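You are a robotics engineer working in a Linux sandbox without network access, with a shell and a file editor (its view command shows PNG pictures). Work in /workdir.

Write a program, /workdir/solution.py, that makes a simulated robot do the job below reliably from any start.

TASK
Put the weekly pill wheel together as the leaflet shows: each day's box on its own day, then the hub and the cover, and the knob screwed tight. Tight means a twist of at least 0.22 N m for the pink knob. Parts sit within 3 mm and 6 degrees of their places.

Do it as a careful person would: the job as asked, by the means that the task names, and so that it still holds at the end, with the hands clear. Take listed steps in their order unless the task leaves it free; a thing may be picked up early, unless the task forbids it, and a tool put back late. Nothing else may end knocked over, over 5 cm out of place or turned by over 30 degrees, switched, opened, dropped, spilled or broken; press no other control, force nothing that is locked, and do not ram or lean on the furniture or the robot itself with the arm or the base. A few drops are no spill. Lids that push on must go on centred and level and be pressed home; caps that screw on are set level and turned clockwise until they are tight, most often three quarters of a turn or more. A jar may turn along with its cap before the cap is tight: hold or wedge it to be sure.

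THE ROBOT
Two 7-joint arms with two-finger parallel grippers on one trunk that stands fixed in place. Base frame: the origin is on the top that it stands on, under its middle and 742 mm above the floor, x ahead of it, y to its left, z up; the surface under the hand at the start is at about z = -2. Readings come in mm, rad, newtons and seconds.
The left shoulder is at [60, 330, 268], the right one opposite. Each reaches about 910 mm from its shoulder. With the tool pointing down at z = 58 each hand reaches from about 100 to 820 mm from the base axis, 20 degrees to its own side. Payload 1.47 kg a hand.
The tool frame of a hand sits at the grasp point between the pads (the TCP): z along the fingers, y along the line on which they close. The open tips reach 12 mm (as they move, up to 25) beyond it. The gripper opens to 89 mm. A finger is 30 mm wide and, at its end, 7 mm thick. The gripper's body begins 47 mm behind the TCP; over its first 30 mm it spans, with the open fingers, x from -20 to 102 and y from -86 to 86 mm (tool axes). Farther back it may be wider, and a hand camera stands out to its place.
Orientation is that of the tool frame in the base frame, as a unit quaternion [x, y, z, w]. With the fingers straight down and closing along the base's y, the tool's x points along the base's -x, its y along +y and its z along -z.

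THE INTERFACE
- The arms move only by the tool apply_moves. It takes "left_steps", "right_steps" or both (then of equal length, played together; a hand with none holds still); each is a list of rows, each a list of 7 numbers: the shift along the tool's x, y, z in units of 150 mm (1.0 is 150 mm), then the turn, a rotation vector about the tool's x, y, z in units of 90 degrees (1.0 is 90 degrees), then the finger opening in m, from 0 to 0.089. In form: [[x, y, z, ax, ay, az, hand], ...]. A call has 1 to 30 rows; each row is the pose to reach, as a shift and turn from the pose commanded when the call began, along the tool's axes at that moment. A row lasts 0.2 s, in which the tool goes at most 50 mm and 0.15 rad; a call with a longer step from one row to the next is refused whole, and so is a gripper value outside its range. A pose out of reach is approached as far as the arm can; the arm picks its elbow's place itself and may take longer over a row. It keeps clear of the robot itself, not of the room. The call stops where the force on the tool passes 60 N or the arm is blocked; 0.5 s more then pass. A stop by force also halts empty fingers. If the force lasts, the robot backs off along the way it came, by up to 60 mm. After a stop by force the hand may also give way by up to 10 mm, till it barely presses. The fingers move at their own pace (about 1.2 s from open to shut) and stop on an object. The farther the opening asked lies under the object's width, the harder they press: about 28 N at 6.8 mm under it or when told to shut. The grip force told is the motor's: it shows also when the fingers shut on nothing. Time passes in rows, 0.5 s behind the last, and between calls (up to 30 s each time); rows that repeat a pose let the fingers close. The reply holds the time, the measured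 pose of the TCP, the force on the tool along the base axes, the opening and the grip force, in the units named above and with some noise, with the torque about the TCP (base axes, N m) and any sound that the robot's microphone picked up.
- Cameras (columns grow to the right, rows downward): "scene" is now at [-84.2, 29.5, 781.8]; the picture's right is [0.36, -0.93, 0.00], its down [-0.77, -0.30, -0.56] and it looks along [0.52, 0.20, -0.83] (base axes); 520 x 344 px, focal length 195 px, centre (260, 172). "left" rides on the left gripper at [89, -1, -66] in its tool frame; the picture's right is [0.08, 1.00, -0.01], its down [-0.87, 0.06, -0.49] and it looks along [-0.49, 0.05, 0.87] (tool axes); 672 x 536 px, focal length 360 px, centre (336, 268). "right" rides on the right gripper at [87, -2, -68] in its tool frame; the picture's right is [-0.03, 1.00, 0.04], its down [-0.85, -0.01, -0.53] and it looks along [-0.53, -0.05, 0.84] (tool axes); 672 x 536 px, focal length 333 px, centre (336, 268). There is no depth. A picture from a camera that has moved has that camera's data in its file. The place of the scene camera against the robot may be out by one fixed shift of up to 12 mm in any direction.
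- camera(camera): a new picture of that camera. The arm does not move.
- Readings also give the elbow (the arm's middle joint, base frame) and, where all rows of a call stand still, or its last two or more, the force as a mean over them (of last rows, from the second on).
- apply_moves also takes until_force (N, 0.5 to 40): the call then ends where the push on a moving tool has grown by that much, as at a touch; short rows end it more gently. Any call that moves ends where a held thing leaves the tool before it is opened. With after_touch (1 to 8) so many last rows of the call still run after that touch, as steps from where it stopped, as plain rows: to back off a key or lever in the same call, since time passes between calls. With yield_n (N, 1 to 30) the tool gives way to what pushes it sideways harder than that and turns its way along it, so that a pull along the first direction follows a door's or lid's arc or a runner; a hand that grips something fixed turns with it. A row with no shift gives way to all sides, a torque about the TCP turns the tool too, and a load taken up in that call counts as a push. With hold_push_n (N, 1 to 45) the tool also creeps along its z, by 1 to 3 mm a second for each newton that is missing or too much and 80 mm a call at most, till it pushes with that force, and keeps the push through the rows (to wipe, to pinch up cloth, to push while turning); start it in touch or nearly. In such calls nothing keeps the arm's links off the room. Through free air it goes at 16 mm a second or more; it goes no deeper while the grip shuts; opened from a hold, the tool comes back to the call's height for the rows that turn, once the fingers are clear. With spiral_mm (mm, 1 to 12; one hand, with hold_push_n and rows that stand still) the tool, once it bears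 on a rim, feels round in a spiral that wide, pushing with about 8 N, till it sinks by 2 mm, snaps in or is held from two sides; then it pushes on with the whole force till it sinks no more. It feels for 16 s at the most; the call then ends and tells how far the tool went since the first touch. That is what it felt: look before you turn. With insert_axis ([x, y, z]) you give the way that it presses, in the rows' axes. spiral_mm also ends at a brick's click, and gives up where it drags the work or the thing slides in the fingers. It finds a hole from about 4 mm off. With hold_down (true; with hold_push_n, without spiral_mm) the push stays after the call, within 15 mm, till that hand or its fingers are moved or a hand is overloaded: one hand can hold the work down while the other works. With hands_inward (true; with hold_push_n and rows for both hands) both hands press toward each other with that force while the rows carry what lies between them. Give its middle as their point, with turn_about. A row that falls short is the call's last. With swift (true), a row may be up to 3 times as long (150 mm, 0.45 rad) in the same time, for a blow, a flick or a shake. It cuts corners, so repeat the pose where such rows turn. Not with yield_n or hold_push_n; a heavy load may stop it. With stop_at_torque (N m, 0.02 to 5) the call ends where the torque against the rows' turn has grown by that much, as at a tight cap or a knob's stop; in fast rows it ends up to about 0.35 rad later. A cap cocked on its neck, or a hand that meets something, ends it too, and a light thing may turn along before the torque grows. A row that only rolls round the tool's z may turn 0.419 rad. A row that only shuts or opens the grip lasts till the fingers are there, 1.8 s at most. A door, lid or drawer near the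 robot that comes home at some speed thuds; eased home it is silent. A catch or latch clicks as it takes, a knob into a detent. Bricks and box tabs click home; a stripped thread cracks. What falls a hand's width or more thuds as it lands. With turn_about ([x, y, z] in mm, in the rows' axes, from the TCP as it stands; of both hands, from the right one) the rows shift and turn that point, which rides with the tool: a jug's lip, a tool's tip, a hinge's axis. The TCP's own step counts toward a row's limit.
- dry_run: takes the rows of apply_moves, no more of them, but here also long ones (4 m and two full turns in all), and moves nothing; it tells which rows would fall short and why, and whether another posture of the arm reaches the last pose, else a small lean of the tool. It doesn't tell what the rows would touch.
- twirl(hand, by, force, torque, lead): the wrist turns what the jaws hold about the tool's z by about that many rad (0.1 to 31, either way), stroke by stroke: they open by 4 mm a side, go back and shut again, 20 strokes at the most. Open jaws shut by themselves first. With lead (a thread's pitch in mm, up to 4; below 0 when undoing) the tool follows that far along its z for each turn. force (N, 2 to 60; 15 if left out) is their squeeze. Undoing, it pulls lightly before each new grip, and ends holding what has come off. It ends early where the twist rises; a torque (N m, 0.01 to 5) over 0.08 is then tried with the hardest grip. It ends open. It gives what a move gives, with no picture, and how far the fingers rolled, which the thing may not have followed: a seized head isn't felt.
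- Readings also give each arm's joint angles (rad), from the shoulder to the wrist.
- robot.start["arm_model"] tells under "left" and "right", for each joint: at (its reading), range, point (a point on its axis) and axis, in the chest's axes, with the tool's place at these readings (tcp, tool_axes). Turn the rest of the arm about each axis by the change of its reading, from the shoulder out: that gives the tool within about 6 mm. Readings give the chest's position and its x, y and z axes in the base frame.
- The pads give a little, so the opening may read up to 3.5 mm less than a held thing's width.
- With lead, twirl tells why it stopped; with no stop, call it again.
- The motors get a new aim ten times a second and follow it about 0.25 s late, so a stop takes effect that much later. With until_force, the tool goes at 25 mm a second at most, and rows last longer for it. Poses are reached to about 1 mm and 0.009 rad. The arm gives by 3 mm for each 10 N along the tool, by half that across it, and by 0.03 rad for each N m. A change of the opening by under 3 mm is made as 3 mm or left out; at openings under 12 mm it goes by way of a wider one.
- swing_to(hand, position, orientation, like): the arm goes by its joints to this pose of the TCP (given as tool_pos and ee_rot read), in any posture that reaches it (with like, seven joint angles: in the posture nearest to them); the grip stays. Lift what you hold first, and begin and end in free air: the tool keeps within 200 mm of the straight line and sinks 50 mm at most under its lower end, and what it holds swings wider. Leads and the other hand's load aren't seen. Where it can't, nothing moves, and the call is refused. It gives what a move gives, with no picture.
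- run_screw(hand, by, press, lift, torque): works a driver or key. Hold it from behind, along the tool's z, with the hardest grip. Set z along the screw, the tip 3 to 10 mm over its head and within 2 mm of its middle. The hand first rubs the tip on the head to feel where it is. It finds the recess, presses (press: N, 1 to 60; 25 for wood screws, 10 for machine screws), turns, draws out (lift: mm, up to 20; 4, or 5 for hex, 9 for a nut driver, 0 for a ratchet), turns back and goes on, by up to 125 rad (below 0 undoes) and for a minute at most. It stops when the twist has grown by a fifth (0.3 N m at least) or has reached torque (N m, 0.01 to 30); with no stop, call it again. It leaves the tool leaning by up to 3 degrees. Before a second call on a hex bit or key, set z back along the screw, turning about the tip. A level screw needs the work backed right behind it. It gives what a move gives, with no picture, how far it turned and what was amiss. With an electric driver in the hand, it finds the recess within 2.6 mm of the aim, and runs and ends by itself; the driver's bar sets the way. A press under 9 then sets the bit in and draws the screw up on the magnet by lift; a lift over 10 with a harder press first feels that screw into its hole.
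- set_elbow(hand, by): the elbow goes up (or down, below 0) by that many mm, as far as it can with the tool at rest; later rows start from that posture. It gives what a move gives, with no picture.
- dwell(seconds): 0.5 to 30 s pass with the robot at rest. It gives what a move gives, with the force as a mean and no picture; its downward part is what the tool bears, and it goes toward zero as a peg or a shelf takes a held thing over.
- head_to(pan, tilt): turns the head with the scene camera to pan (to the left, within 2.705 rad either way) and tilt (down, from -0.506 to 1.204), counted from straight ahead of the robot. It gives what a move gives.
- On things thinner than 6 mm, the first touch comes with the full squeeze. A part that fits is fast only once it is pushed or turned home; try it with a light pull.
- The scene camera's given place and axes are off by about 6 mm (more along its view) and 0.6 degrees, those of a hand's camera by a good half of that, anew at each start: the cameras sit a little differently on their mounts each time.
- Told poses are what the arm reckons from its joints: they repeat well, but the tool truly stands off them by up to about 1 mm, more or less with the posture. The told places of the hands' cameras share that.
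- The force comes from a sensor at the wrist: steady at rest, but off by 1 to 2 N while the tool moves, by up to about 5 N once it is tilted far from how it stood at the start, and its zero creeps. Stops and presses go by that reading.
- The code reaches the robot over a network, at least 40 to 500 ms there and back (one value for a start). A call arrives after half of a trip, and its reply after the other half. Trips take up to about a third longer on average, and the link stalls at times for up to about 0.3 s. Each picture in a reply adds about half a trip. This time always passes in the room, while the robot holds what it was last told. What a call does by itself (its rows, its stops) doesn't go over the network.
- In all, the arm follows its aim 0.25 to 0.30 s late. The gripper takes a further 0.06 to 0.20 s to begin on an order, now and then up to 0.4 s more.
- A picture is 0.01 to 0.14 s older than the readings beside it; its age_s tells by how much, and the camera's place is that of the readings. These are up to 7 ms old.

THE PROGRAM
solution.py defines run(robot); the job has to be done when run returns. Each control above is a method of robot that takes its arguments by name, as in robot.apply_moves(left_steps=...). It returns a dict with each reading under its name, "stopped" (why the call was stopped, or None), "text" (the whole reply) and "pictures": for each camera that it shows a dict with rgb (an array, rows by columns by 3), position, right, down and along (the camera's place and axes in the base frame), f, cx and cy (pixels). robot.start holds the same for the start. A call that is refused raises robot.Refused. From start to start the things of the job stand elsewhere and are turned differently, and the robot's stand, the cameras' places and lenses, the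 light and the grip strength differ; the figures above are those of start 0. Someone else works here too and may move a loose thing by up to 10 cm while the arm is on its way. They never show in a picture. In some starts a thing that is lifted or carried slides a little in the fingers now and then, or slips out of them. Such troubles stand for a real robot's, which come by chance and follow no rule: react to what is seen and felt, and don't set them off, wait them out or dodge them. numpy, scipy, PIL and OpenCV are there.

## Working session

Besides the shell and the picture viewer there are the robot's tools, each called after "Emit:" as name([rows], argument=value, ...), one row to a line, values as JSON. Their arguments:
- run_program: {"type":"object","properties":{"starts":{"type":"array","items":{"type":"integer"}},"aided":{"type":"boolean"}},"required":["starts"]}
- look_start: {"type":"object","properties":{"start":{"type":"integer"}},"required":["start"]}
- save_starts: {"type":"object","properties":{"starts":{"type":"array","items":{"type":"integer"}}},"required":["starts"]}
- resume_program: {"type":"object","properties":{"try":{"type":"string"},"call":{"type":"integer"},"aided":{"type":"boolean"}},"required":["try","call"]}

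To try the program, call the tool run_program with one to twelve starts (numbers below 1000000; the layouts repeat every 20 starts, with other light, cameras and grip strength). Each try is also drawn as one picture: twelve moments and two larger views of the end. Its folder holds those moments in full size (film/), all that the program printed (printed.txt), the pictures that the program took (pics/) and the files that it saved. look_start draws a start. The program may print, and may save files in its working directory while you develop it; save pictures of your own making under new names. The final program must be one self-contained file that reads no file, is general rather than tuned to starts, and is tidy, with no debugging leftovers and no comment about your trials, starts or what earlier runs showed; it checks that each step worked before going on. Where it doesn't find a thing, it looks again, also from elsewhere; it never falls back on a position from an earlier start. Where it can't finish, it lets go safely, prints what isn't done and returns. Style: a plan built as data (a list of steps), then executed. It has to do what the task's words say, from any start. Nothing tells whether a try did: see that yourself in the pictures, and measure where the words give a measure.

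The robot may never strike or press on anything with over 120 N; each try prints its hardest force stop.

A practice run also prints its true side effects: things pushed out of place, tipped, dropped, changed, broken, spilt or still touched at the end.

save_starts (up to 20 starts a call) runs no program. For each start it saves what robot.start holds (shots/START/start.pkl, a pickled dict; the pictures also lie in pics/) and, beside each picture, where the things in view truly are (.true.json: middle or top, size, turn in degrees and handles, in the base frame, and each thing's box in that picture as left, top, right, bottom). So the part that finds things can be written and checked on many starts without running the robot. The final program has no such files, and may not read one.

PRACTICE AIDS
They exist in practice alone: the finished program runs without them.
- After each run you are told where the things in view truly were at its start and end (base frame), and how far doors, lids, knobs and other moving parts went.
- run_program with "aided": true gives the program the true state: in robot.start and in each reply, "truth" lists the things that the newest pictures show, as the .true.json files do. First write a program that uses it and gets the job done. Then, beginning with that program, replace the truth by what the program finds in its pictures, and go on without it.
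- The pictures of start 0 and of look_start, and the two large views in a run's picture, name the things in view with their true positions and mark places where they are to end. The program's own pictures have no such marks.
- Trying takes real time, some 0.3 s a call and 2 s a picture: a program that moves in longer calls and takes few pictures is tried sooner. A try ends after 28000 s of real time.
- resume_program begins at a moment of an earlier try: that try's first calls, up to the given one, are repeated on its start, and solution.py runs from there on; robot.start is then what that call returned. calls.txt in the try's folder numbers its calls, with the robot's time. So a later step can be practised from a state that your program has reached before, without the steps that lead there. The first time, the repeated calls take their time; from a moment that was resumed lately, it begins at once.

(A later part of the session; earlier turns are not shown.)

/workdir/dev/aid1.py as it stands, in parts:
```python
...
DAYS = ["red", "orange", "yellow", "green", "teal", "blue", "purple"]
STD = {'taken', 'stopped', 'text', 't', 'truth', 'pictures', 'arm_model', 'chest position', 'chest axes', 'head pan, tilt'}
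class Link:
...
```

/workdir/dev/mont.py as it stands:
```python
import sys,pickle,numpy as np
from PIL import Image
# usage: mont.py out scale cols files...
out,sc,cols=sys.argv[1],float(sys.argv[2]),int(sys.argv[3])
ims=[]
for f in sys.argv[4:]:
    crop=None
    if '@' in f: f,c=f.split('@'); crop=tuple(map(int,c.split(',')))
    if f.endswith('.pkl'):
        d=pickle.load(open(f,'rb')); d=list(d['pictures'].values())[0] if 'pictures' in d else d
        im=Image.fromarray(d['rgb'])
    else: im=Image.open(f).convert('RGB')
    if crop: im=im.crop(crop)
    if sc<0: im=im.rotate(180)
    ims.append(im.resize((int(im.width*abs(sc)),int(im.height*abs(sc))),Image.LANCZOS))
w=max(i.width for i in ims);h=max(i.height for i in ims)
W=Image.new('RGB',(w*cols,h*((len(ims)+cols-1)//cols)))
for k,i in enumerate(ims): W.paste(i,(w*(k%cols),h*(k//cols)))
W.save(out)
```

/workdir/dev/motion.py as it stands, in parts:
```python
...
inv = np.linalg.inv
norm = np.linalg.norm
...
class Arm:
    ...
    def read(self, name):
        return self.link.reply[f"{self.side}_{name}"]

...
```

View /tmp/a.png

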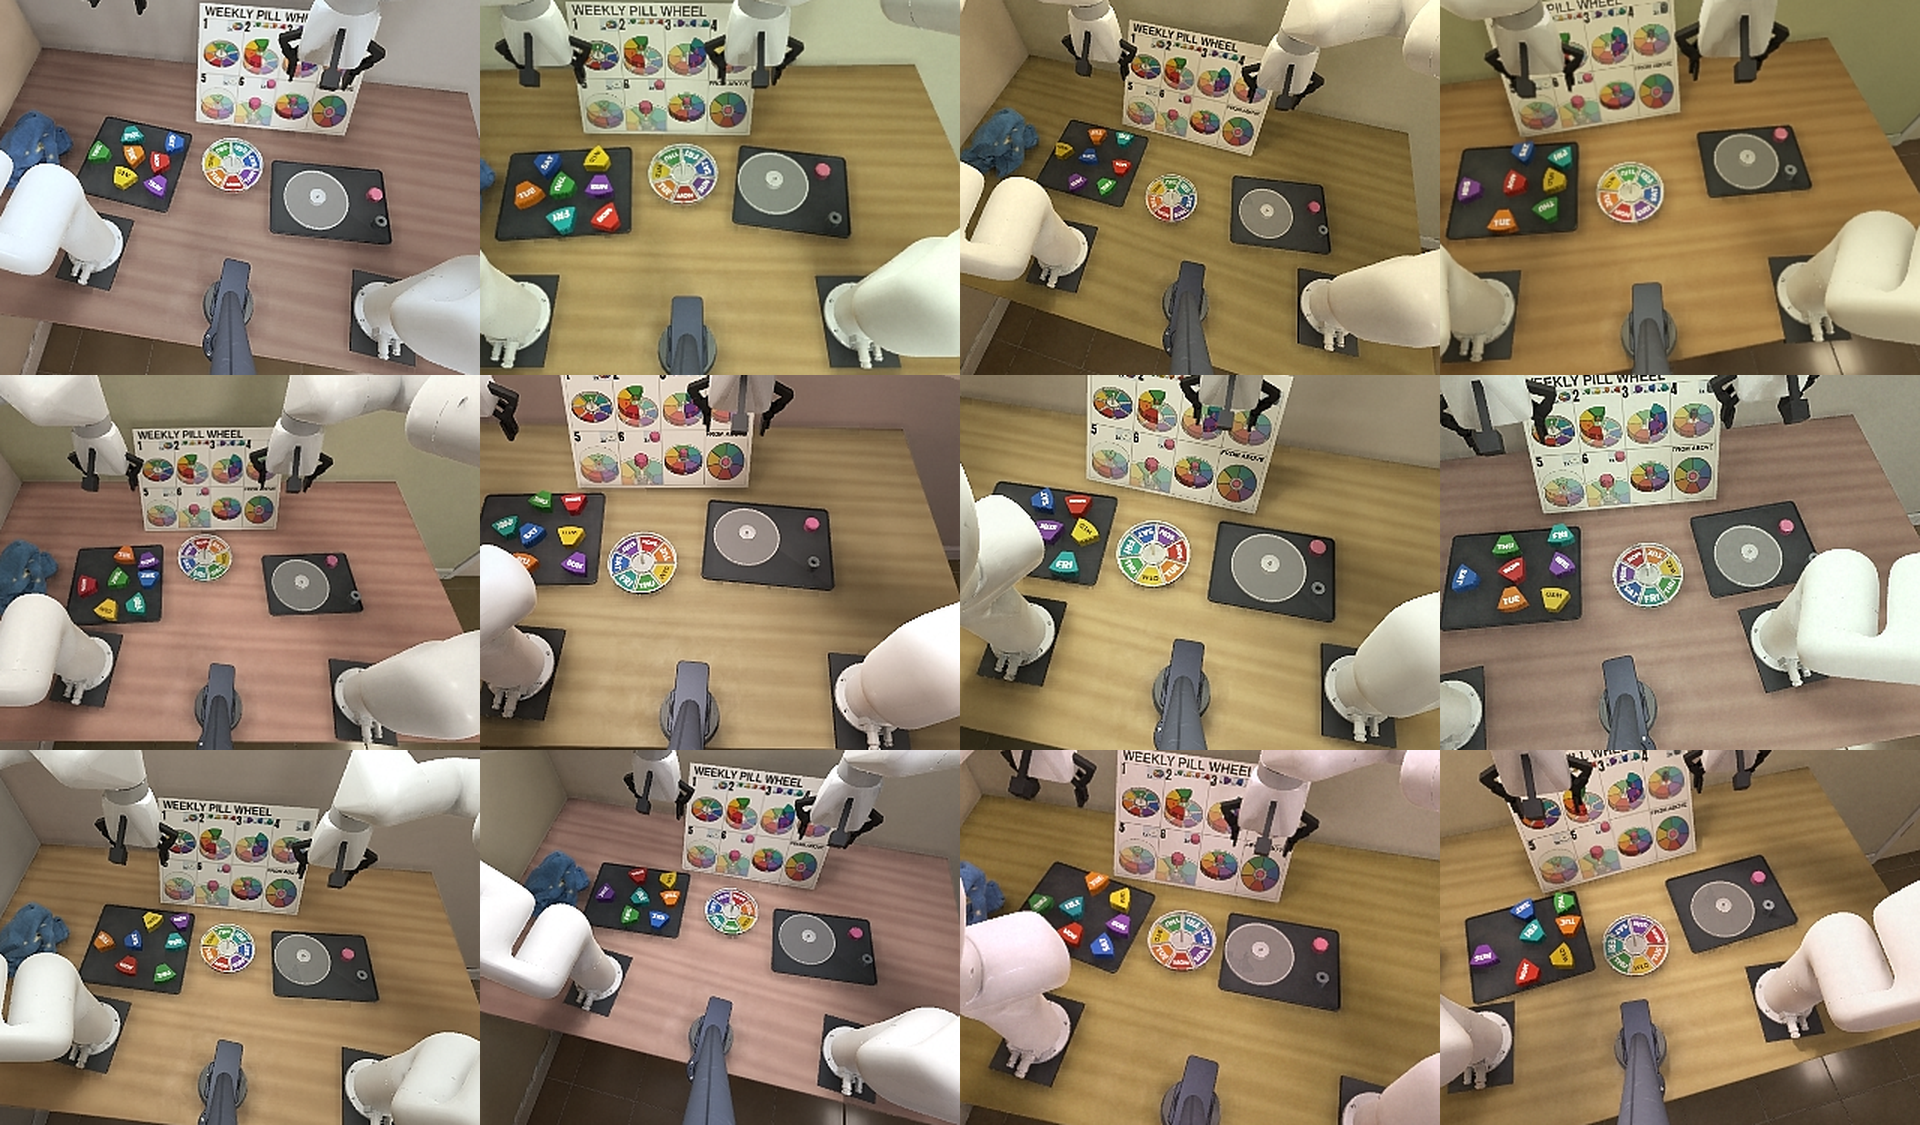

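```bash
mkdir -p /workdir/src && cd /workdir/src && cat > a_geometry.py <<'E'
"""Put the weekly pill wheel together: seven day boxes, hub, cover, and the knob screwed tight.

Lengths are in mm, angles in rad, poses are 4 x 4 matrices in the base frame. Things are found
by fitting their outlines to the edges and colours in the pictures.
"""
from functools import cached_property
from itertools import product

import cv2
import numpy as np
from numpy.linalg import inv, norm
from scipy.spatial.transform import Rotation

UP = np.array([0.0, 0.0, 1.0])


# ---------------------------------------------------------------------------------- poses

def shift(x=0.0, y=0.0, z=0.0):
    pose = np.eye(4)
    pose[:3, 3] = x, y, z
    return pose


def turn(x=0.0, y=0.0, z=0.0):
    pose = np.eye(4)
    pose[:3, :3] = cv2.Rodrigues(np.array([x, y, z], float))[0]
    return pose


def grow(factor):
    return np.diag([factor, factor, factor, 1.0])


def nudge(six):
    return shift(*six[:3]) @ turn(*six[3:6])


def rotvec(pose):
    return Rotation.from_matrix(pose[:3, :3]).as_rotvec()


def wrap(angle):
    return (angle + np.pi) % (2 * np.pi) - np.pi


def bearing(vector):
    return np.arctan2(vector[1], vector[0])


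def unit(vectors):
    return vectors / np.maximum(norm(vectors, axis=-1, keepdims=True), 1e-9)


def tilt(pose):
    return np.arccos(np.clip(pose[2, 2], -1, 1))


def lean_and_heading(pose):
    """Split a turn into a lean of its z axis (rotation vector) and a heading about that axis."""
    lean = unit(np.cross(UP, pose[:3, 2])) * tilt(pose)
    return lean, bearing((turn(*-lean) @ pose)[:3, 0])


def apart(a, b):
    return norm(a[:3, 3] - b[:3, 3])


DOWN = turn(x=np.pi)


def hand_pose(x, y, z, heading):
    """Fingers straight down, the hand's camera standing out toward heading."""
    return shift(x, y, z) @ turn(z=heading) @ DOWN


def tip_reach(gap):
    """How far the finger tips stand beyond the TCP; they swing on 55 mm links."""
    return np.sqrt(55.0 ** 2 - (gap / 2 - 9.0) ** 2) - 30.0


E
cat > b_shapes.py <<'E'
# ---------------------------------------------------------------------------------- shapes

class Shape:
    """What a camera can see of a thing.

    edges: per sample a point, the edge's direction and, on a round flank, its normal.
    plain: which of these samples show from any side above; a search uses those alone.
    spots: pairs of a colour and points that have it.
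    solids: convex bodies, each as its bounding planes, that hide what lies behind them.
    """

    def __init__(self, edges=np.zeros((0, 3, 4)), plain=False, spots=(), solids=()):
        self.edges, self.plain = edges, np.broadcast_to(plain, len(edges))
        self.spots, self.solids = list(spots), list(solids)

    def __add__(self, other):
        return Shape(np.r_[self.edges, other.edges], np.r_[self.plain, other.plain],
                     self.spots + other.spots, self.solids + other.solids)

    def at(self, pose):
        return Shape(self.edges @ pose.T, self.plain, [(colour, points @ pose.T) for colour, points in self.spots],
                     [planes @ inv(pose) for planes in self.solids])


def outline(corners, z, plain=False, spacing=2.5):
    """Edge samples round a level polygon."""
    rows = []
    for a, b in zip(corners, np.roll(corners, -1, axis=0)):
        count = max(1, round(norm(b - a) / spacing))
        rows += [[[*(a + (b - a) * (i + 0.5) / count), z, 1], [*unit(b - a), 0, 0], [0] * 4] for i in range(count)]
    return Shape(np.array(rows), plain)


def uprights(corners, low, high, flank=False):
    """Upright edges at a polygon's corners; those of a round flank show only against the background."""
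    return Shape(np.array([[[*corner, z, 1], [0, 0, 1, 0], [*unit(corner) * flank, 0, 0]]
                           for corner in corners for z in np.arange(low + 2, high - 1, 3.0)]))


def solid(corners, low, high):
    normals = unit(np.roll(corners, -1, axis=0) - corners) @ [[0, -1], [1, 0]]
    sides = np.c_[normals, np.zeros(len(corners)), -(normals * corners).sum(1)]
    return Shape(solids=[np.r_[sides, [[0, 0, 1, -high], [0, 0, -1, low]]]])


def painted(colour, places, z):
    return Shape(spots=[(colour, np.array([[x, y, z, 1.0] for x, y in places]))])


def circle(radius, count=36):
    angles = np.arange(count) * 2 * np.pi / count
    return np.c_[np.cos(angles), np.sin(angles)] * radius / np.cos(np.pi / count)


def oblong(x0, x1, y0, y1):
    return np.array([[x0, y0], [x1, y0], [x1, y1], [x0, y1]], float)


# The wheel at its nominal size; the true size is measured. Days run clockwise from Monday, along x.
DAYS = ("red", "orange", "yellow", "green", "teal", "blue", "purple")
SECTOR = 2 * np.pi / len(DAYS)
WHEEL_RADIUS, POST_TOP, COVER_PLATE, BOX_MIDDLE = 78.0, 60.0, 36.5, 50.6
BESIDE_LETTERS = [(35, 0), (39, 8), (39, -8), (43, 0), (44, 13), (44, -13), (66, 15), (66, -15)]


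def sector(inner, outer, inset):
    """A day's wedge: flat inside, round outside, its sides set in from the rays between the days."""
    half_width = inner * np.tan(SECTOR / 2) - inset / np.cos(SECTOR / 2)
    angles = np.linspace(-1, 1, 9) * (SECTOR / 2 - np.arcsin(inset / outer))
    return np.r_[[[inner, -half_width]], outer * np.c_[np.cos(angles), np.sin(angles)], [[inner, half_width]]]


def day_turn(colour):
    return turn(z=-SECTOR * DAYS.index(colour))


def dish_shape():
    shape = solid(circle(4, 8), 0, POST_TOP) + uprights(circle(4), 8, POST_TOP - 2, flank=True)
    for colour in DAYS:
        patch = outline(sector(31, 71.6, 4.1), 5.1, plain=True, spacing=4) + painted(colour, BESIDE_LETTERS, 5.1)
        walls = solid(oblong(24.3, 26.5, -12, 12), 0, 13) + solid(oblong(26, 75, -1, 1), 0, 13).at(turn(z=SECTOR / 2))
        for third in (-1, 0, 1):
            walls += solid(oblong(74.3, 77.7, -11.7, 11.7), 0, 15).at(turn(z=third * SECTOR / 3))
        shape += (patch + walls).at(day_turn(colour))
    return shape


def box_shape(colour):
    body, lid = sector(27.5, 73.7, 1.5), sector(27.9, 73.3, 1.9)
    shape = outline(lid, 27, plain=True) + outline(body, 0) + uprights(body[[0, 1, -2, -1]], 0, 24)
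    return (shape + solid(body, 0, 27) + painted(colour, BESIDE_LETTERS, 27)).at(shift(-BOX_MIDDLE))


def drum(radius, low, high):
    return outline(circle(radius), low) + uprights(circle(radius), low, high, flank=True)


def hub_shape():
    top = outline(circle(13), 28, plain=True) + outline(circle(5.9, 18), 28, plain=True)
    return top + drum(13, 0, 28) + solid(circle(13, 24), 0, 28)


def cover_shape():
    boss = outline(circle(19), 22, plain=True) + outline(circle(4.5, 18), 22, plain=True)
    return boss + outline(circle(WHEEL_RADIUS, 72), 9.5, plain=True, spacing=7)


def knob_shape():
    top = outline(circle(14), 21) + outline(circle(16), 18, plain=True) + painted("pink", circle(9, 8), 21)
    return top + drum(16, 0, 18) + solid(circle(16, 24), 0, 18) + solid(circle(14, 24), 0, 21)


def leaflet_shape():
    """The leaflet's face, leaning away from the middle of its foot."""
    face = outline(oblong(0, 282, -210, 210), 0, plain=True, spacing=10)
    return (face + painted("white", product((8, 274), range(-200, 201, 50)), 0)).at(turn(y=np.radians(-70)))


def finger_solids(gap):
    tip = tip_reach(gap)
    finger = solid(oblong(-15, 15, gap / 2, gap / 2 + 14), tip - 42, tip) + solid(oblong(-18, 18, gap / 2 + 4, 86), -50, tip - 20)
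    return finger + finger.at(turn(z=np.pi))


E
cat > c_vision.py <<'E'
# ---------------------------------------------------------------------------------- seeing

HUES = {"red": (338, 372), "orange": (12, 39), "yellow": (39, 72), "green": (85, 150), "teal": (150, 193),
        "blue": (193, 240), "purple": (245, 310), "pink": (310, 360)}


class Camera:
    """Holds the measured correction to where a camera is said to sit."""

    def __init__(self):
        self.correction = np.eye(4)


class View:
    def __init__(self, picture, camera):
        self.camera = camera
        axes = Rotation.from_matrix(np.transpose([picture["right"], picture["down"], picture["along"]]))
        self.told = shift(*picture["position"]) @ turn(*axes.as_rotvec())
        self.focal, self.centre = picture["f"], np.array([picture["cx"], picture["cy"]]) - 0.5
        self.image = cv2.GaussianBlur(np.float32(picture["rgb"]), (0, 0), 0.7)
        self.size = np.array(self.image.shape[1::-1])

    @property
    def pose(self):
        return self.told @ self.camera.correction

    @cached_property
    def slopes(self):
        """Each colour channel's gradient, as column + i row."""
        return (cv2.Sobel(self.image, -1, 1, 0) + 1j * cv2.Sobel(self.image, -1, 0, 1)) / 8

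    @cached_property
    def grain(self):
        """Near a clear edge the square of its unit normal, elsewhere about zero."""
        squares = (self.slopes ** 2).sum(2)
        parts = cv2.GaussianBlur(np.dstack([squares.real, squares.imag, (abs(self.slopes) ** 2).sum(2)]), (0, 0), 1.0)
        return (parts[..., 0] + 1j * parts[..., 1]) / (parts[..., 2] + 50)

    @cached_property
    def colours(self):
        hue, saturation, value = cv2.split(cv2.cvtColor(self.image, cv2.COLOR_RGB2HSV))
        vivid = np.clip(saturation * value / 40 - 0.4, 0, 1)
        masks = {name: vivid * ((hue - low) % 360 < high - low) for name, (low, high) in HUES.items()}
        return {**masks, "white": np.float32((saturation < 0.3) & (value > 130))}

    def project(self, local):
        return local[..., :2] / np.maximum(local[..., 2:3], 1) * self.focal + self.centre

    def pixels(self, points):
        return self.project(points @ inv(self.pose).T)

    def shows(self, pixels, margin=3):
        return ((pixels > margin) & (pixels < self.size - 1 - margin)).all(-1)

    def look_up(self, table, pixels):
        column, row = np.moveaxis(np.clip(pixels + 0.5, 0, self.size - 1).astype(int), -1, 0)
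        return table[row, column] * self.shows(pixels, 0)

    def trace(self, edges):
        """Where edge samples fall in the picture, and their normals there."""
        pixels = self.pixels(edges[..., 0, :])
        return pixels, unit(self.pixels(edges[..., 0, :] + edges[..., 1, :]) - pixels) @ [[0, -1], [1, 0]]

    def unhidden(self, edges, solids):
        points = edges[:, 0]
        rays = unit(self.pose[:, 3] - points)
        clear = self.shows(self.pixels(points)) & (abs((rays * edges[:, 2]).sum(1)) < 0.09 * norm(rays[:, :2], axis=1) + 1e-9)
        for planes in solids:
            rate = rays @ planes.T
            cut = (0.6 - points @ planes.T) / np.where(rate == 0, 1e-9, rate)
            enter, leave = np.where(rate < 0, cut, -np.inf).max(1), np.where(rate >= 0, cut, np.inf).min(1)
            clear &= (enter > leave) | (leave < 3)
        return clear

    def nearest_edges(self, pixels, normals, reach):
        """For each sample the way along its normal to the likeliest edge, and how clear that is (0 to 1)."""
        ways = np.arange(-reach - 0.5, reach + 0.6, 0.5)
        grid = np.float32(pixels[:, None] + normals[:, None] * ways[:, None])
        across = sum(cv2.remap(np.float32(part), grid, None, cv2.INTER_CUBIC) * normals[:, axis, None, None]
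                     for axis, part in enumerate((self.slopes.real, self.slopes.imag)))
        strength = norm(across, axis=2)
        before, here, after = strength[:, :-2], strength[:, 1:-1], strength[:, 2:]
        clarity = (here > before) * (here >= after) * here ** 2 / (here ** 2 + 60)
        peaks = ways[1:-1] + 0.25 * (after - before) / np.maximum(2 * here - before - after, 1e-6) * (clarity > 0)
        best = np.arange(len(pixels)), (clarity * here ** 0.25 * np.exp(-(peaks / reach) ** 2)).argmax(1)
        return peaks[best], clarity[best]


def colour_match(view, shape, poses):
    """The share of a shape's spots that have their colour, for each pose."""
    shares = [view.look_up(view.colours[colour], view.pixels(points @ poses.swapaxes(1, 2))).mean(1)
              for colour, points in shape.spots]
    return np.mean(shares, axis=0) if shares else np.ones(len(poses))


def grid(pose, reach, step, turns=(0.0,), axes=(0, 1)):
    """Poses shifted in a plane of the given one and turned about its z."""
    ways = np.arange(-(reach // step), reach // step + 1) * step
    shifts = np.tile(np.eye(4), (len(ways) ** 2, 1, 1))
    shifts[:, axes, 3] = list(product(ways, ways))
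    return [pose @ shifts @ turn(z=angle) for angle in turns]


def likeliest(view, shape, batches, count, spacing, by_edges=True):
    """The best matching ones among batches of poses, each at least spacing from the others."""
    edges = shape.edges[shape.plain]
    edges = edges[::1 + len(edges) // 150]
    kept, scores = [], []
    for poses in batches:
        score = colour_match(view, shape, poses)
        poses, score = poses[score > 0.3], score[score > 0.3]
        for i in range(0, len(poses) * by_edges, 4000):
            pixels, normals = view.trace((edges[:, :2].reshape(-1, 4) @ poses[i:i + 4000].swapaxes(1, 2)).reshape(-1, len(edges), 2, 4))
            score[i:i + 4000] *= (view.look_up(view.grain, pixels) * (normals @ [1, -1j]) ** 2).real.mean(1)
        best = np.argsort(-score)[:200]
        kept.append(poses[best])
        scores.append(score[best])
    poses, chosen = np.concatenate(kept)[np.argsort(-np.concatenate(scores))], []
    while len(poses) and len(chosen) < count:
        chosen.append(poses[0])
        poses = poses[norm((poses - poses[0]) @ edges[0, 0], axis=1) > spacing]
    return chosen


class Fit:
    """A shape's pose drawn to the edges in some views.

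    leeway says how far the guess may be out: three shifts and three turns in its own axes and,
    if given, the same for the camera's correction and a last figure for the size.
    support is the share of the unhidden edge samples that lie on an edge in the end.
    """

    def __init__(self, views, shape, guess, leeway, hiders=Shape(), reaches=(5, 3, 2, 1.5)):
        leeway = np.r_[leeway, np.zeros(13 - len(leeway))]
        self.guess, self.change, self.support, self.seen = guess, np.zeros(13), 0.0, 0.0
        amounts = np.zeros(13)
        for reach in reaches:
            measured = [self.measure(view, shape, hiders, reach) for view in views]
            slopes, misses, clarity = (np.concatenate(parts) for parts in zip(*measured))
            if len(misses) < 12:
                return
            slopes = slopes * leeway
            wanted = misses + slopes @ amounts
            for spread in np.geomspace(reach, 0.5, 8):
                weighted = slopes.T * clarity / (1 + (misses / spread) ** 2) ** 2
                amounts = np.linalg.solve(weighted @ slopes + np.eye(13), weighted @ wanted)
                misses = wanted - slopes @ amounts
            self.change = amounts * leeway
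        self.support = np.mean(clarity * np.exp(-(misses / 1.0) ** 2))
        self.seen = len(misses) / len(views)

    @property
    def pose(self):
        return self.guess @ nudge(self.change)

    def measure(self, view, shape, hiders, reach):
        """How far the samples miss their edges, and how that changes with each unknown."""
        def placed(change):
            return view.pose @ inv(view.pose @ nudge(change[6:])) @ self.guess @ nudge(change) @ grow(1 + change[12])

        here = shape.at(placed(self.change))
        clear = view.unhidden(here.edges, here.solids + hiders.solids)
        if not clear.any():
            return np.zeros((0, 13)), np.zeros(0), np.zeros(0)
        pixels, normals = view.trace(here.edges[clear])
        moved = [view.pixels(shape.edges[clear, 0] @ placed(self.change + step).T) for step in 1e-4 * np.eye(13)]
        return (((moved - pixels) * normals).sum(2).T / 1e-4, *view.nearest_edges(pixels, normals, reach))


E
cat > ../dev/off.py <<'E'
import json,glob,pickle,sys,time,numpy as np,cv2
for f in sorted(glob.glob('/workdir/src/[abc]_*.py')): exec(open(f).read())
np.set_printoptions(suppress=True,precision=2,linewidth=200)
def load_old(run,start):
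    st=pickle.load(open(f'/workdir/shots/{start}/start.pkl','rb'))
    cams={s:Camera() for s in('left','right','scene')}
    mount={s:inv(View(st['pictures'][s],cams[s]).told)@shift(*st[s+'_tool_pos'])@turn(*Rotation.from_quat(st[s+'_ee_rot']).as_rotvec()) for s in('left','right')}
    log=list(json.load(open(f'/workdir/runs/{run}/shots.json')).values());out=[]
    for f,e in zip(sorted(glob.glob(f'/workdir/runs/{run}/pics/*.png'))[3:],log):
        side=f.split('_')[-1][:-4];p=json.load(open(f[:-3]+'json'));p['rgb']=cv2.imread(f)[...,::-1]
        v=View(p,cams[side]);v.side=side;v.tag=e['tag'];v.T={x['name']:x for x in e['truth']};v.tool=v.told@mount[side];v.rgb=p['rgb'];out.append(v)
    return out,cams
def tpose(x): return shift(*x['centre'][:2],x['foot_top_z'][0])@turn(z=np.radians(x['yaw']-90))
def draw(v,shape,pose,hiders=Shape(),size=660,pad=15):
    h=shape.at(pose);c=v.unhidden(h.edges,h.solids+hiders.solids);px,n=v.trace(h.edges[c]);m,cl=v.nearest_edges(px,n,1.5)
    lo,hi=px.min(0)-pad,px.max(0)+pad;w=(hi-lo).max();lo=(lo+hi-w)/2;k=size/w
    im=cv2.warpAffine(np.ascontiguousarray(getattr(v,'rgb',v.image)[...,::-1]).astype(np.uint8),np.array([[k,0,-lo[0]*k],[0,k,-lo[1]*k]]),(size,size),flags=cv2.INTER_CUBIC)
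    for p,a,b in zip((px-lo)*k,m,cl): cv2.circle(im,tuple(int(round(x*8)) for x in p),13,(0,0,255) if b<.3 or abs(a)>1 else (255,255,0) if abs(a)<.5 else (255,0,0),-1,cv2.LINE_AA,3)
    return im
def sheet(ims,cols=3,out='/tmp/a.png'):
    ims=ims+[ims[0]*0]*(-len(ims)%cols);cv2.imwrite(out,np.vstack([np.hstack(ims[i:i+cols]) for i in range(0,len(ims),cols)]))
def six(p): return np.r_[p[:3,3],np.degrees(rotvec(p))]
E
cat > ../dev/t1.py <<'E'
exec(open('/workdir/dev/off.py').read())
for run,start in(('014_start36',36),('010_start16',16)):
    vs,cams=load_old(run,start);D=dish_shape()
    v=vs[1];t=time.time()
    c=likeliest(v,D,grid(shift(330,0,-5),260,8,np.arange(21)*SECTOR/3),3,25,by_edges=False);print(time.time()-t,[six(p) for p in c],six(tpose(v.T['pill wheel dish'])))
    v=vs[3];fits=[]
    for s in(.92,.96,1,1.04,1.08):
        p=likeliest(v,D.at(grow(s)),grid(c[0],14,1.5,np.arange(-.24,.25,.04)),1,5)[0]
        f=Fit([v],D.at(grow(s)),p,[5,5,0,0,0,.1,0,0,0,0,0,0,.05]);print(s,six(f.pose),s*(1+f.change[12]),f.support,f.seen,time.time()-t);fits.append((f.support,s*(1+f.change[12]),f.pose))
    _,s,p=max(fits,key=lambda f:f[0])
    for v in vs[2:5]:
        q=likeliest(v,D.at(grow(s)),grid(p,14,1.5,np.arange(-.08,.09,.04)),1,5)[0]
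        f=Fit([v],D.at(grow(s)),q,[5,5,5,.02,.02,.1]);print(six(f.pose),f.support,f.seen)
    f=Fit(vs[2:5],D.at(grow(s)),p,[5,5,10,0,0,.1,3,3,4,.01,.01,.01,.05],reaches=(10,8,5,3,2,1.5,1.5));print(six(f.pose),f.change[6:9],np.degrees(f.change[9:12]),s*(1+f.change[12]),f.support)
    s*=1+f.change[12];cams['left'].correction=nudge(f.change[6:])
    pickle.dump((s,f.pose,cams['left'].correction),open(f'/tmp/cal{start}.pkl','wb'))
    if start==36: sheet([draw(v,D.at(grow(s)),f.pose) for v in vs[2:5]])
E
python ../dev/t1.py
```

```text
0.4071938991546631 [array([306.  ,  72.  ,  -5.  ,   0.  ,   0.  , 137.14]), array([290.  ,  72.  ,  -5.  ,   0.  ,   0.  , 154.29]), array([378.  , 192.  ,  -5.  ,   0.  ,   0.  ,  17.14])] [303.  67.  -8.   0.   0. 136.]
0.92 [302.79  65.6   -5.     0.     0.   135.94] 0.927021668618309 0.9340101391495637 287.0 0.6158761978149414
0.96 [302.75  65.63  -5.     0.     0.   135.96] 0.965076544594289 0.7116634923542842 287.0 0.7467126846313477
1 [301.5   66.78  -5.     0.     0.   137.58] 0.9969036554523816 0.5476617914941224 287.0 0.8733832836151123
1.04 [300.98  67.22  -5.     0.     0.   134.68] 1.050623304259144 0.5074970511892294 281.0 1.0033378601074219
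1.08 [302.42  65.95  -5.     0.     0.   135.95] 1.0699815237246 0.3844170044446776 272.0 1.1283562183380127
[302.23  66.09  -4.97   0.08   0.16 136.02] 0.948971502309017 252.0
[302.8   65.6   -4.92  -0.34   0.15 135.94] 0.9385006041883237 287.0
[302.76  66.7   -5.29  -0.06   0.06 135.91] 0.9460916029354337 252.0
[302.64  66.2   -5.15   0.     0.   136.07] [ 0.9   0.11 -0.49] [-0.13 -0.19 -0.22] 0.9301433524551119 0.9210325511465206
0.38182711601257324 [array([306.  ,  72.  ,  -5.  ,   0.  ,   0.  , 137.14]), array([290.  ,  64.  ,  -5.  ,   0.  ,   0.  , 154.29]), array([322.,  72.,  -5.,   0.,   0., 120.])] [303.  67.  -8.   0.   0. 136.]
0.92 [304.65  67.26  -5.     0.     0.   135.8 ] 0.9430752119420968 0.9605770000712128 252.0 0.5585033893585205
0.96 [304.65  67.26  -5.     0.     0.   135.8 ] 0.943097558765928 0.9606794183198099 252.0 0.6907410621643066
1 [304.64  67.26  -5.     0.     0.   135.82] 0.9818661132867625 0.6945785751501758 252.0 0.823265790939331
1.04 [304.49  67.54  -5.     0.     0.   135.83] 1.0347757366117691 0.5323231830046947 252.0 0.9594080448150635
1.08 [302.54  69.79  -5.     0.     0.   138.63] 1.072929985384058 0.6084234291179071 252.0 1.088792085647583
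[302.04  64.79  -4.03   0.21   0.28 135.8 ] 0.970767987260538 232.0
[304.65  67.25  -4.94  -0.19  -0.01 135.79] 0.9629059013148429 252.0
[301.22  67.9   -4.13   0.22  -0.18 135.78] 0.9715736001814553 225.0
[302.58  66.63  -1.91   0.     0.   135.76] [0.91 0.89 1.59] [-0.17  0.19  0.14] 0.9272059632268081 0.9621174248331886
```

View /tmp/a.png

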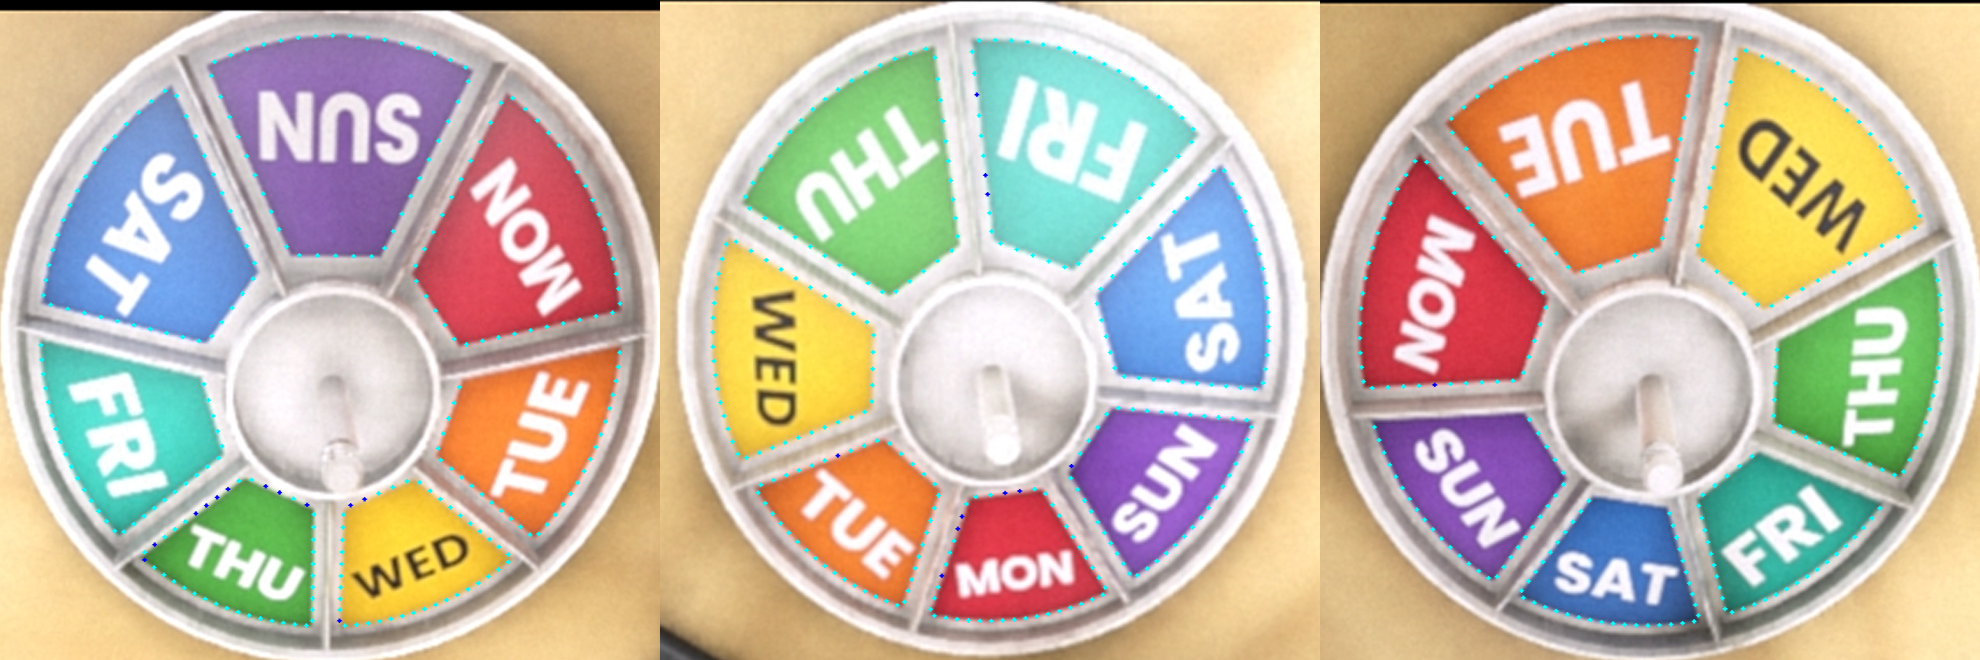

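```bash
cd /workdir/dev && cat >> off.py <<'E'
def calibrated(run,start):
    vs,cams=load_old(run,start);s,p,c=pickle.load(open(f'/tmp/cal{start}.pkl','rb'))
    dz=-8.4-p[2,3];p=shift(z=dz)@p;cams['left'].correction=inv(vs[3].told)@shift(z=dz)@vs[3].told@c
    S={c+' day box':box_shape(c).at(grow(s)) for c in DAYS};S.update({'gray hub':hub_shape().at(grow(s)),'clear cover':cover_shape().at(grow(s)),'pink knob':knob_shape().at(grow(s))})
    W=dish_shape().at(grow(s))
    for c in DAYS: W+=S[c+' day box'].at(day_turn(c)@shift(BOX_MIDDLE*s,0,5*s))
    rv=[v for v in vs if v.side=='right' and v.tag=='calib']
    if rv:
        f=Fit(rv,W,shift(z=-.4)@tpose(rv[0].T['pill wheel dish']),[5,5,0,0,0,.1,3,3,4,.01,.01,.01],reaches=(10,8,5,3,2,1.5,1.5));print('right',six(f.pose),f.change[6:9],f.support);cams['right'].correction=nudge(f.change[6:])
    return vs,s,p,S,W
E
cat > t2.py <<'E'
exec(open('/workdir/dev/off.py').read())
vs,s,p,S,W=calibrated('014_start36',36)
for n,sh in S.items():
    box='box' in n;v=vs[1 if box else 0];t=time.time()
    c=likeliest(v,sh,grid(shift(330,250 if box else -250,p[2,3]+4),300,3,np.arange(60)*np.pi/30 if box else (0,)),3,10)
    fs=[Fit([v],sh,q,[5,5,2,0,0,.2]) for q in c]
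    print(n,round(time.time()-t,2),[(six(f.pose)[:3]-six(tpose(v.T[n]))[:3],round(f.support,2),colour_match(v,sh,f.pose[None])) for f in fs])
ims=[]
for v in vs:
    if v.tag.startswith('pre'):
        n=v.tag[4:];sh=S[n];box='box' in n;T=tpose(v.T[n]);H=finger_solids(89).at(v.tool)
        f=Fit([v],sh,T,[5,5,5,.05,.05,.2*box],H);print(v.tag,six(inv(T)@f.pose),f.pose[2,3].round(1),round(f.support,2),f.seen)
        ims.append(draw(v,sh,f.pose,H))
sheet([ims[i] for i in(0,4,5,-3,-2,-1)])
E
python t2.py
```

```text
right [304.23  66.38  -8.4    0.     0.   135.9 ] [ 2.31 -1.6   4.58] 0.5372259561711754
red day box 2.43 [(array([-0.25,  0.12,  3.14]), np.float64(0.91), array([1.], dtype=float32)), (array([-187.53, -122.71,    0.86]), np.float64(0.63), array([0.75], dtype=float32)), (array([-179.99, -119.59,    0.5 ]), np.float64(0.43), array([0.71], dtype=float32))]
orange day box 8.57 [(array([ 26.49, -96.36,   0.83]), np.float64(0.64), array([1.], dtype=float32)), (array([ 29.15, -92.09,   1.07]), np.float64(0.47), array([0.93], dtype=float32)), (array([ 24.88, -92.81,   0.04]), np.float64(0.46), array([0.85], dtype=float32))]
yellow day box 7.14 [(array([1.16, 0.84, 2.16]), np.float64(0.76), array([1.], dtype=float32)), (array([ -68.87, -122.51,    0.83]), np.float64(0.74), array([1.], dtype=float32)), (array([  -7.74, -243.13,    0.48]), np.float64(0.54), array([0.88], dtype=float32))]
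green day box 1.73 [(array([0.13, 1.15, 0.23]), np.float64(0.68), array([1.], dtype=float32)), (array([  48.63, -243.28,    0.74]), np.float64(0.52), array([0.88], dtype=float32)), (array([-2.12,  3.16,  0.86]), np.float64(0.44), array([0.98], dtype=float32))]
teal day box 1.76 [(array([ 1.3 , -0.27,  2.75]), np.float64(0.84), array([1.], dtype=float32)), (array([-103.88, -312.27,    1.43]), np.float64(0.57), array([0.96], dtype=float32)), (array([-106.5 , -319.13,    0.8 ]), np.float64(0.4), array([1.], dtype=float32))]
blue day box 2.15 [(array([0.3 , 1.14, 1.62]), np.float64(0.78), array([1.], dtype=float32)), (array([-1.96,  4.31,  0.6 ]), np.float64(0.48), array([1.], dtype=float32)), (array([ -67.56, -198.15,    0.22]), np.float64(0.46), array([0.96], dtype=float32))]
purple day box 1.65 [(array([0.21, 1.31, 0.4 ]), np.float64(0.64), array([1.], dtype=float32)), (array([ -89.29, -335.15,    0.33]), np.float64(0.47), array([0.89], dtype=float32)), (array([-2.07,  3.35,  0.42]), np.float64(0.41), array([0.72], dtype=float32))]
gray hub 0.3 [(array([0.81, 0.39, 0.05]), np.float64(0.7), array([1.])), (array([94.35, -9.5 , -0.3 ]), np.float64(0.28), array([1.])), (array([ 26.31, 306.15,  -0.26]), np.float64(0.43), array([1.]))]
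clear cover 0.59 [(array([-0.59,  0.11, -2.37]), np.float64(0.88), array([1.])), (array([-32.87, 231.17,  -0.39]), np.float64(0.28), array([1.])), (array([-51.22, 190.94,  -0.5 ]), np.float64(0.29), array([1.]))]
pink knob 0.08 [(array([-0.05,  1.32,  0.14]), np.float64(0.61), array([1.], dtype=float32)), (array([11.37, -7.97, -0.32]), np.float64(0.15), array([0.38], dtype=float32)), (array([-3.45, -2.59, -0.57]), np.float64(0.31), array([0.96], dtype=float32))]
pre green day box [-0.7   1.83 -1.02  1.46  0.6   0.57] -6.0 0.6 99.0
pre yellow day box [-1.53 -0.1  -1.85  0.09 -0.06 -6.51] -6.8 0.33 67.0
pre yellow day box [-0.59  1.08 -0.54  2.25  0.51  0.06] -5.5 0.76 99.0
pre yellow day box [-0.52  1.16 -0.74  2.27  0.48  0.08] -5.7 0.75 99.0
pre orange day box [ 0.33  0.63 -0.99  2.13  0.4   0.21] -6.0 0.74 99.0
pre red day box [-0.91  1.79 -0.69  1.74  0.43  0.47] -5.7 0.72 99.0
pre purple day box [ 0.19 -1.72 -1.03 -2.18  0.78 -1.13] -6.0 0.71 99.0
pre blue day box [-0.01  1.33 -0.88  1.79  0.1  -0.24] -5.9 0.74 99.0
pre teal day box [ 1.11 -1.95 -1.2  -1.8   1.37 -0.75] -6.2 0.75 99.0
pre gray hub [-0.57 -0.43 -0.94  0.36 -0.14  0.  ] -4.9 0.87 68.0
pre clear cover [ 0.58 -0.31 -1.83  0.13  0.29 -0.  ] -5.8 0.83 126.0
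pre pink knob [-0.69  0.23 -1.23  0.27 -0.33 -0.  ] -5.2 0.55 71.0
```

View /tmp/a.png

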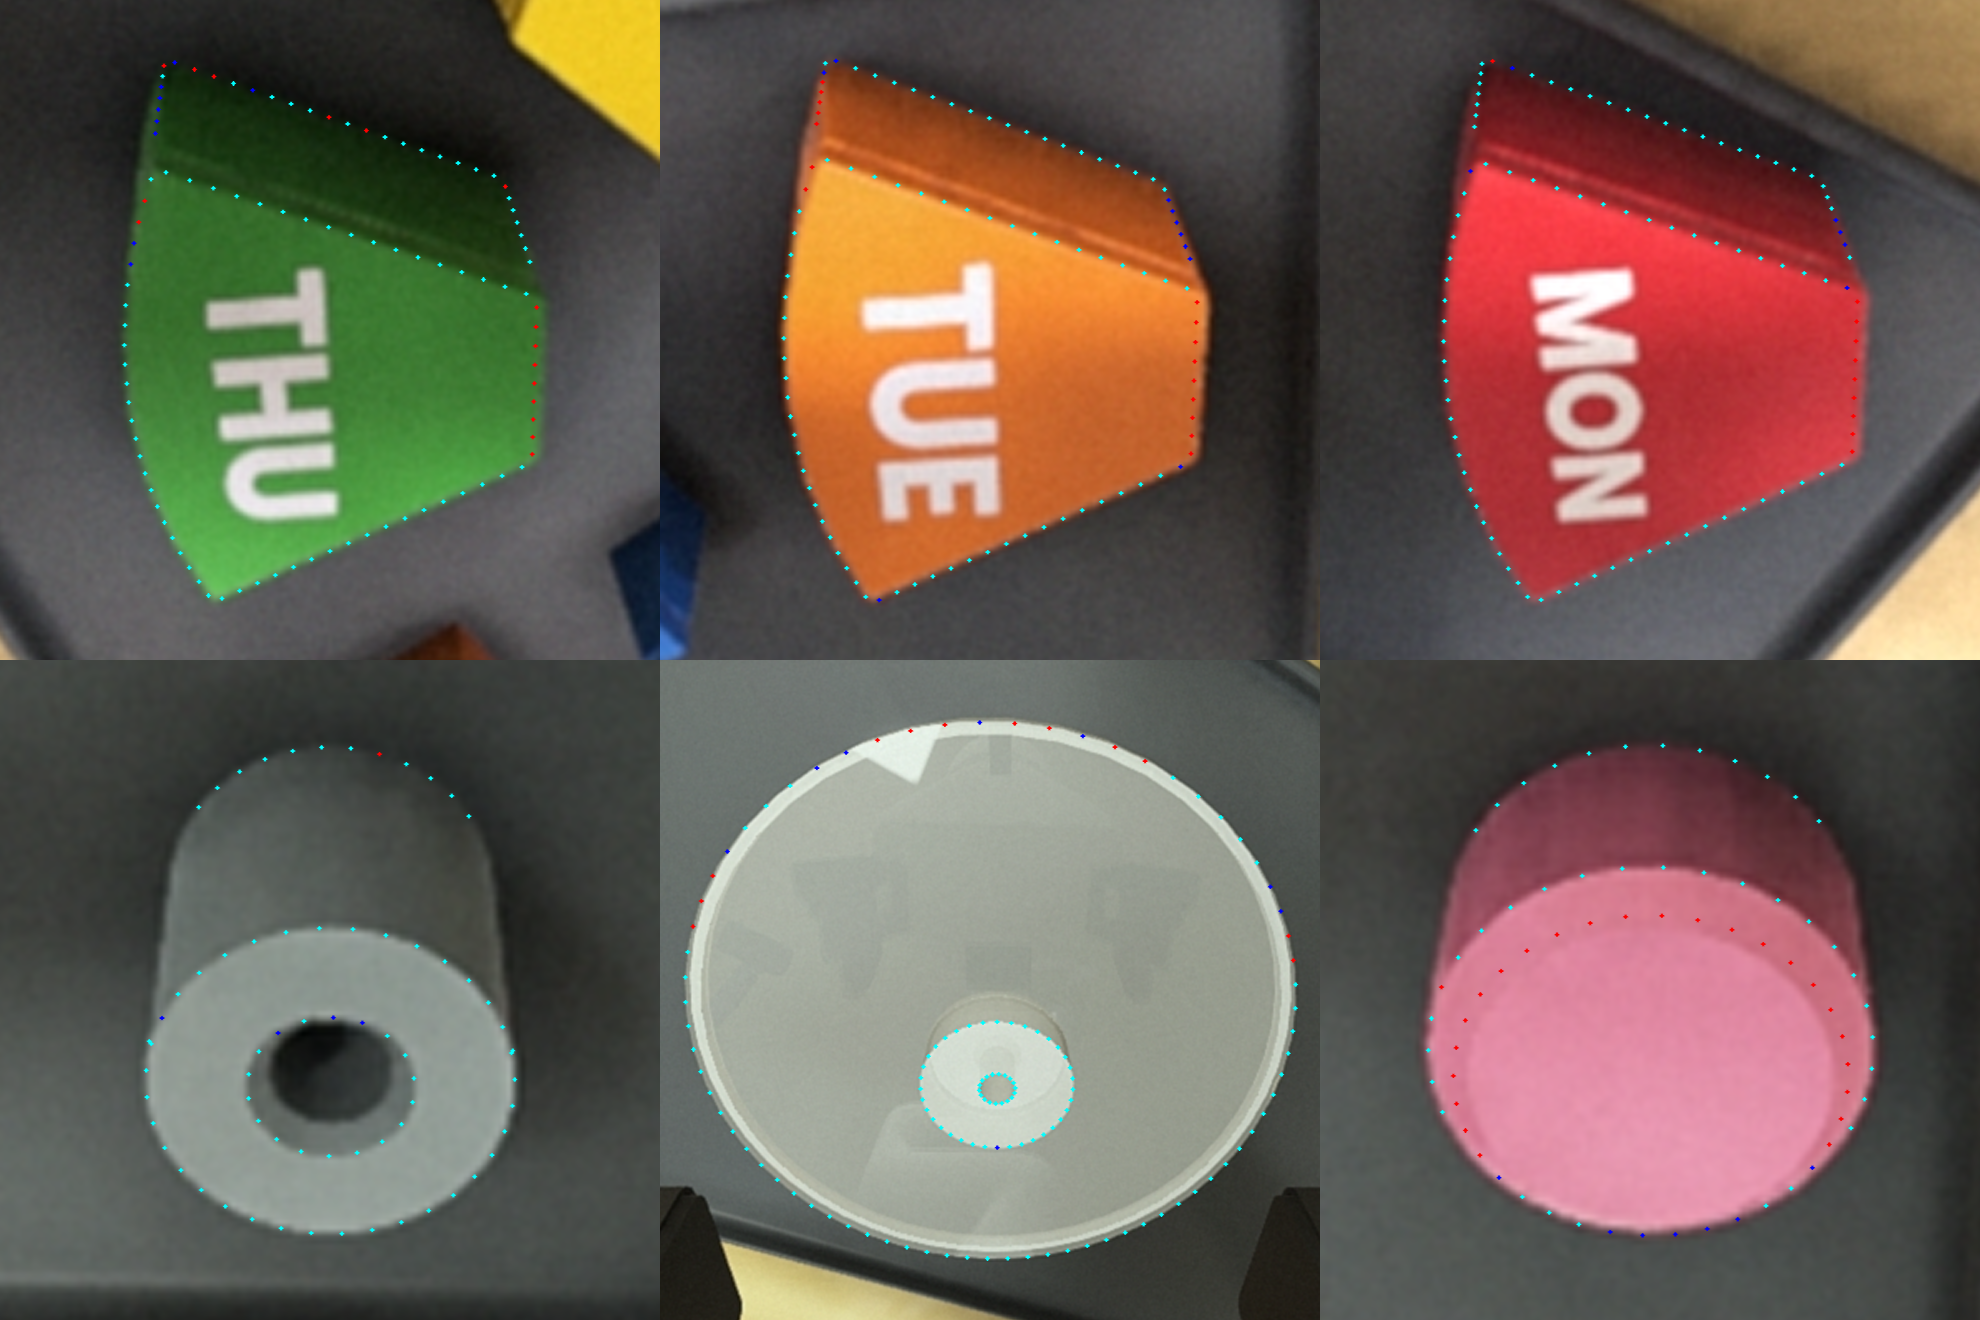

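```bash
cd /workdir/dev && ls ../runs/002_start0/*.pkl ../runs/003_start0/*.pkl | xargs -n1 basename | tr '\n' ' '; cat > t3.py <<'E'
exec(open('/workdir/dev/off.py').read())
def geomfit(make,g,inst,lee,sig,rounds=(3,2,2,1.5,1.5,1.5)):
    g=np.array(g,float)
    for r in rounds:
        H=np.diag(1/np.array(sig)**2);b=np.zeros(len(g));sup=[]
        base=make(g);pert=[make(g+d) for d in 1e-5*np.eye(len(g))]
        for I in inst:
            views,pose,s,hid=I;f=Fit(views,base.at(grow(s)),pose,lee,hid,reaches=(3,r));I[1]=P=f.pose;sup.append(f.support)
            A=[];M=[];C=[]
            for v in views:
                here=base.at(P@grow(s));c=v.unhidden(here.edges,here.solids+hid.solids)
                if not c.any(): continue
                px,n=v.trace(here.edges[c]);J,m,cl=f.measure(v,base.at(grow(s)),hid,r)
                G=np.array([((v.pixels(q.edges[c,0]@(P@grow(s)).T)-px)*n).sum(1)/1e-5 for q in pert]).T
                A.append(np.c_[J[:,:6]*lee,G]);M.append(m);C.append(cl)
            A,M,C=map(np.concatenate,(A,M,C));w=C/(1+(M/(r/2))**2)**2
            N=A.T*w@A;y=A.T*w@M;Ni=inv(N[:6,:6]+np.eye(6));H+=N[6:,6:]-N[6:,:6]@Ni@N[:6,6:];b+=y[6:]-N[6:,:6]@Ni@y[:6]
        g=g+np.linalg.solve(H,b)
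    print(g,'sd',.3*np.sqrt(np.diag(inv(H))),'support',np.array(sup));return g
def mkbox(g):
    lid,body=sector(*g[:3]),sector(*g[3:6])
    return (outline(lid,27,True)+outline(body,g[6])+uprights(body[[0,1,-2,-1]],2,24)+solid(body,0,27)).at(shift(-BOX_MIDDLE))
if __name__=='__main__':
  for run,start in(('014_start36',36),('010_start16',16)):
    vs,s,p,S,W=calibrated(run,start);inst=[]
    for v in vs[2:]:
        if v.side!='left' or v.tag.startswith('held'): continue
        for n,x in v.T.items():
            if 'day box'==n[-7:] and apart(tpose(x),p)>90 and not x['tilt']:
                T=tpose(x);T[2,3]=-8.4+4*s;H=finger_solids(89).at(v.tool)
                for m,y in v.T.items():
                    if m!=n and m[-7:]=='day box': H+=S[m].at(tpose(y))
                f=Fit([v],S[n],T,[5,5,0,0,0,.2],H)
                if f.support>.55 and f.seen>80 and apart(v.pose,T)<270: inst.append([[v],f.pose,s,H])
    geomfit(mkbox,[27.5,73.3,1.9,27.5,73.7,1.5,0],inst,[5,5,0,0,0,.2],[1,1,1e-3,1,1,1,1])
    geomfit(mkbox,[27.5,73.3,1.9,27.5,73.7,1.5,0],inst,[5,5,0,0,0,.2],[1,1,1,1,1,1,1])
E
python t3.py; python mont.py /tmp/a.png 5 2 ../runs/014_start36/pics/073_left.png@270,235,460,425 ../runs/014_start36/pics/149_left.png@270,235,460,425
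```

```text
box.pkl cover_side.pkl cover_top.pkl dish_side.pkl dish_side2.pkl dish_top.pkl hub.pkl knob.pkl leaf_a.pkl leaf_b.pkl tray.pkl Lb180.pkl Lb270.pkl Lb90.pkl Ld0.pkl Ld140.pkl Ld210.pkl Ld280.pkl Ld70.pkl Lds280.pkl Ldt200.pkl Lfing_a.pkl Lfing_b.pkl Lfing_c.pkl Rc180.pkl Rc270.pkl Rc90.pkl Rcs.pkl Rd0.pkl Rd180.pkl Rd270.pkl Rd90.pkl Rds.pkl Rh120.pkl Rh240.pkl Rhs.pkl Rk120.pkl Rk240.pkl Rks.pkl Rown0.pkl Rown45.pkl right [304.23  66.38  -8.4    0.     0.   135.9 ] [ 2.31 -1.6   4.58] 0.5372259561711754
[27.6  73.56  1.9  27.86 73.55  2.02  1.13] sd [0.02 0.02 0.   0.03 0.03 0.03 0.06] support [0.83 0.86 0.67 0.72 0.85 0.76 0.85 0.75 0.86 0.74 0.83 0.73 0.82 0.84 0.8 ]
[27.39 73.36  1.81 27.65 73.36  1.93  1.13] sd [0.13 0.12 0.06 0.13 0.12 0.06 0.06] support [0.83 0.86 0.67 0.72 0.85 0.76 0.85 0.75 0.86 0.74 0.83 0.73 0.82 0.84 0.8 ]
right [302.61  66.5   -8.4    0.     0.   135.96] [-3.78  0.18 -2.33] 0.5264033690173953
[27.54 73.4   1.9  27.73 73.39  2.03  1.13] sd [0.02 0.02 0.   0.03 0.03 0.03 0.05] support [0.75 0.8  0.88 0.75 0.91 0.83 0.71 0.88 0.81 0.76 0.79 0.82 0.84 0.85 0.79]
[27.73 73.58  1.98 27.91 73.57  2.11  1.12] sd [0.13 0.12 0.06 0.13 0.12 0.06 0.05] support [0.75 0.8  0.87 0.75 0.91 0.83 0.7  0.88 0.81 0.76 0.79 0.82 0.84 0.85 0.79]
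```

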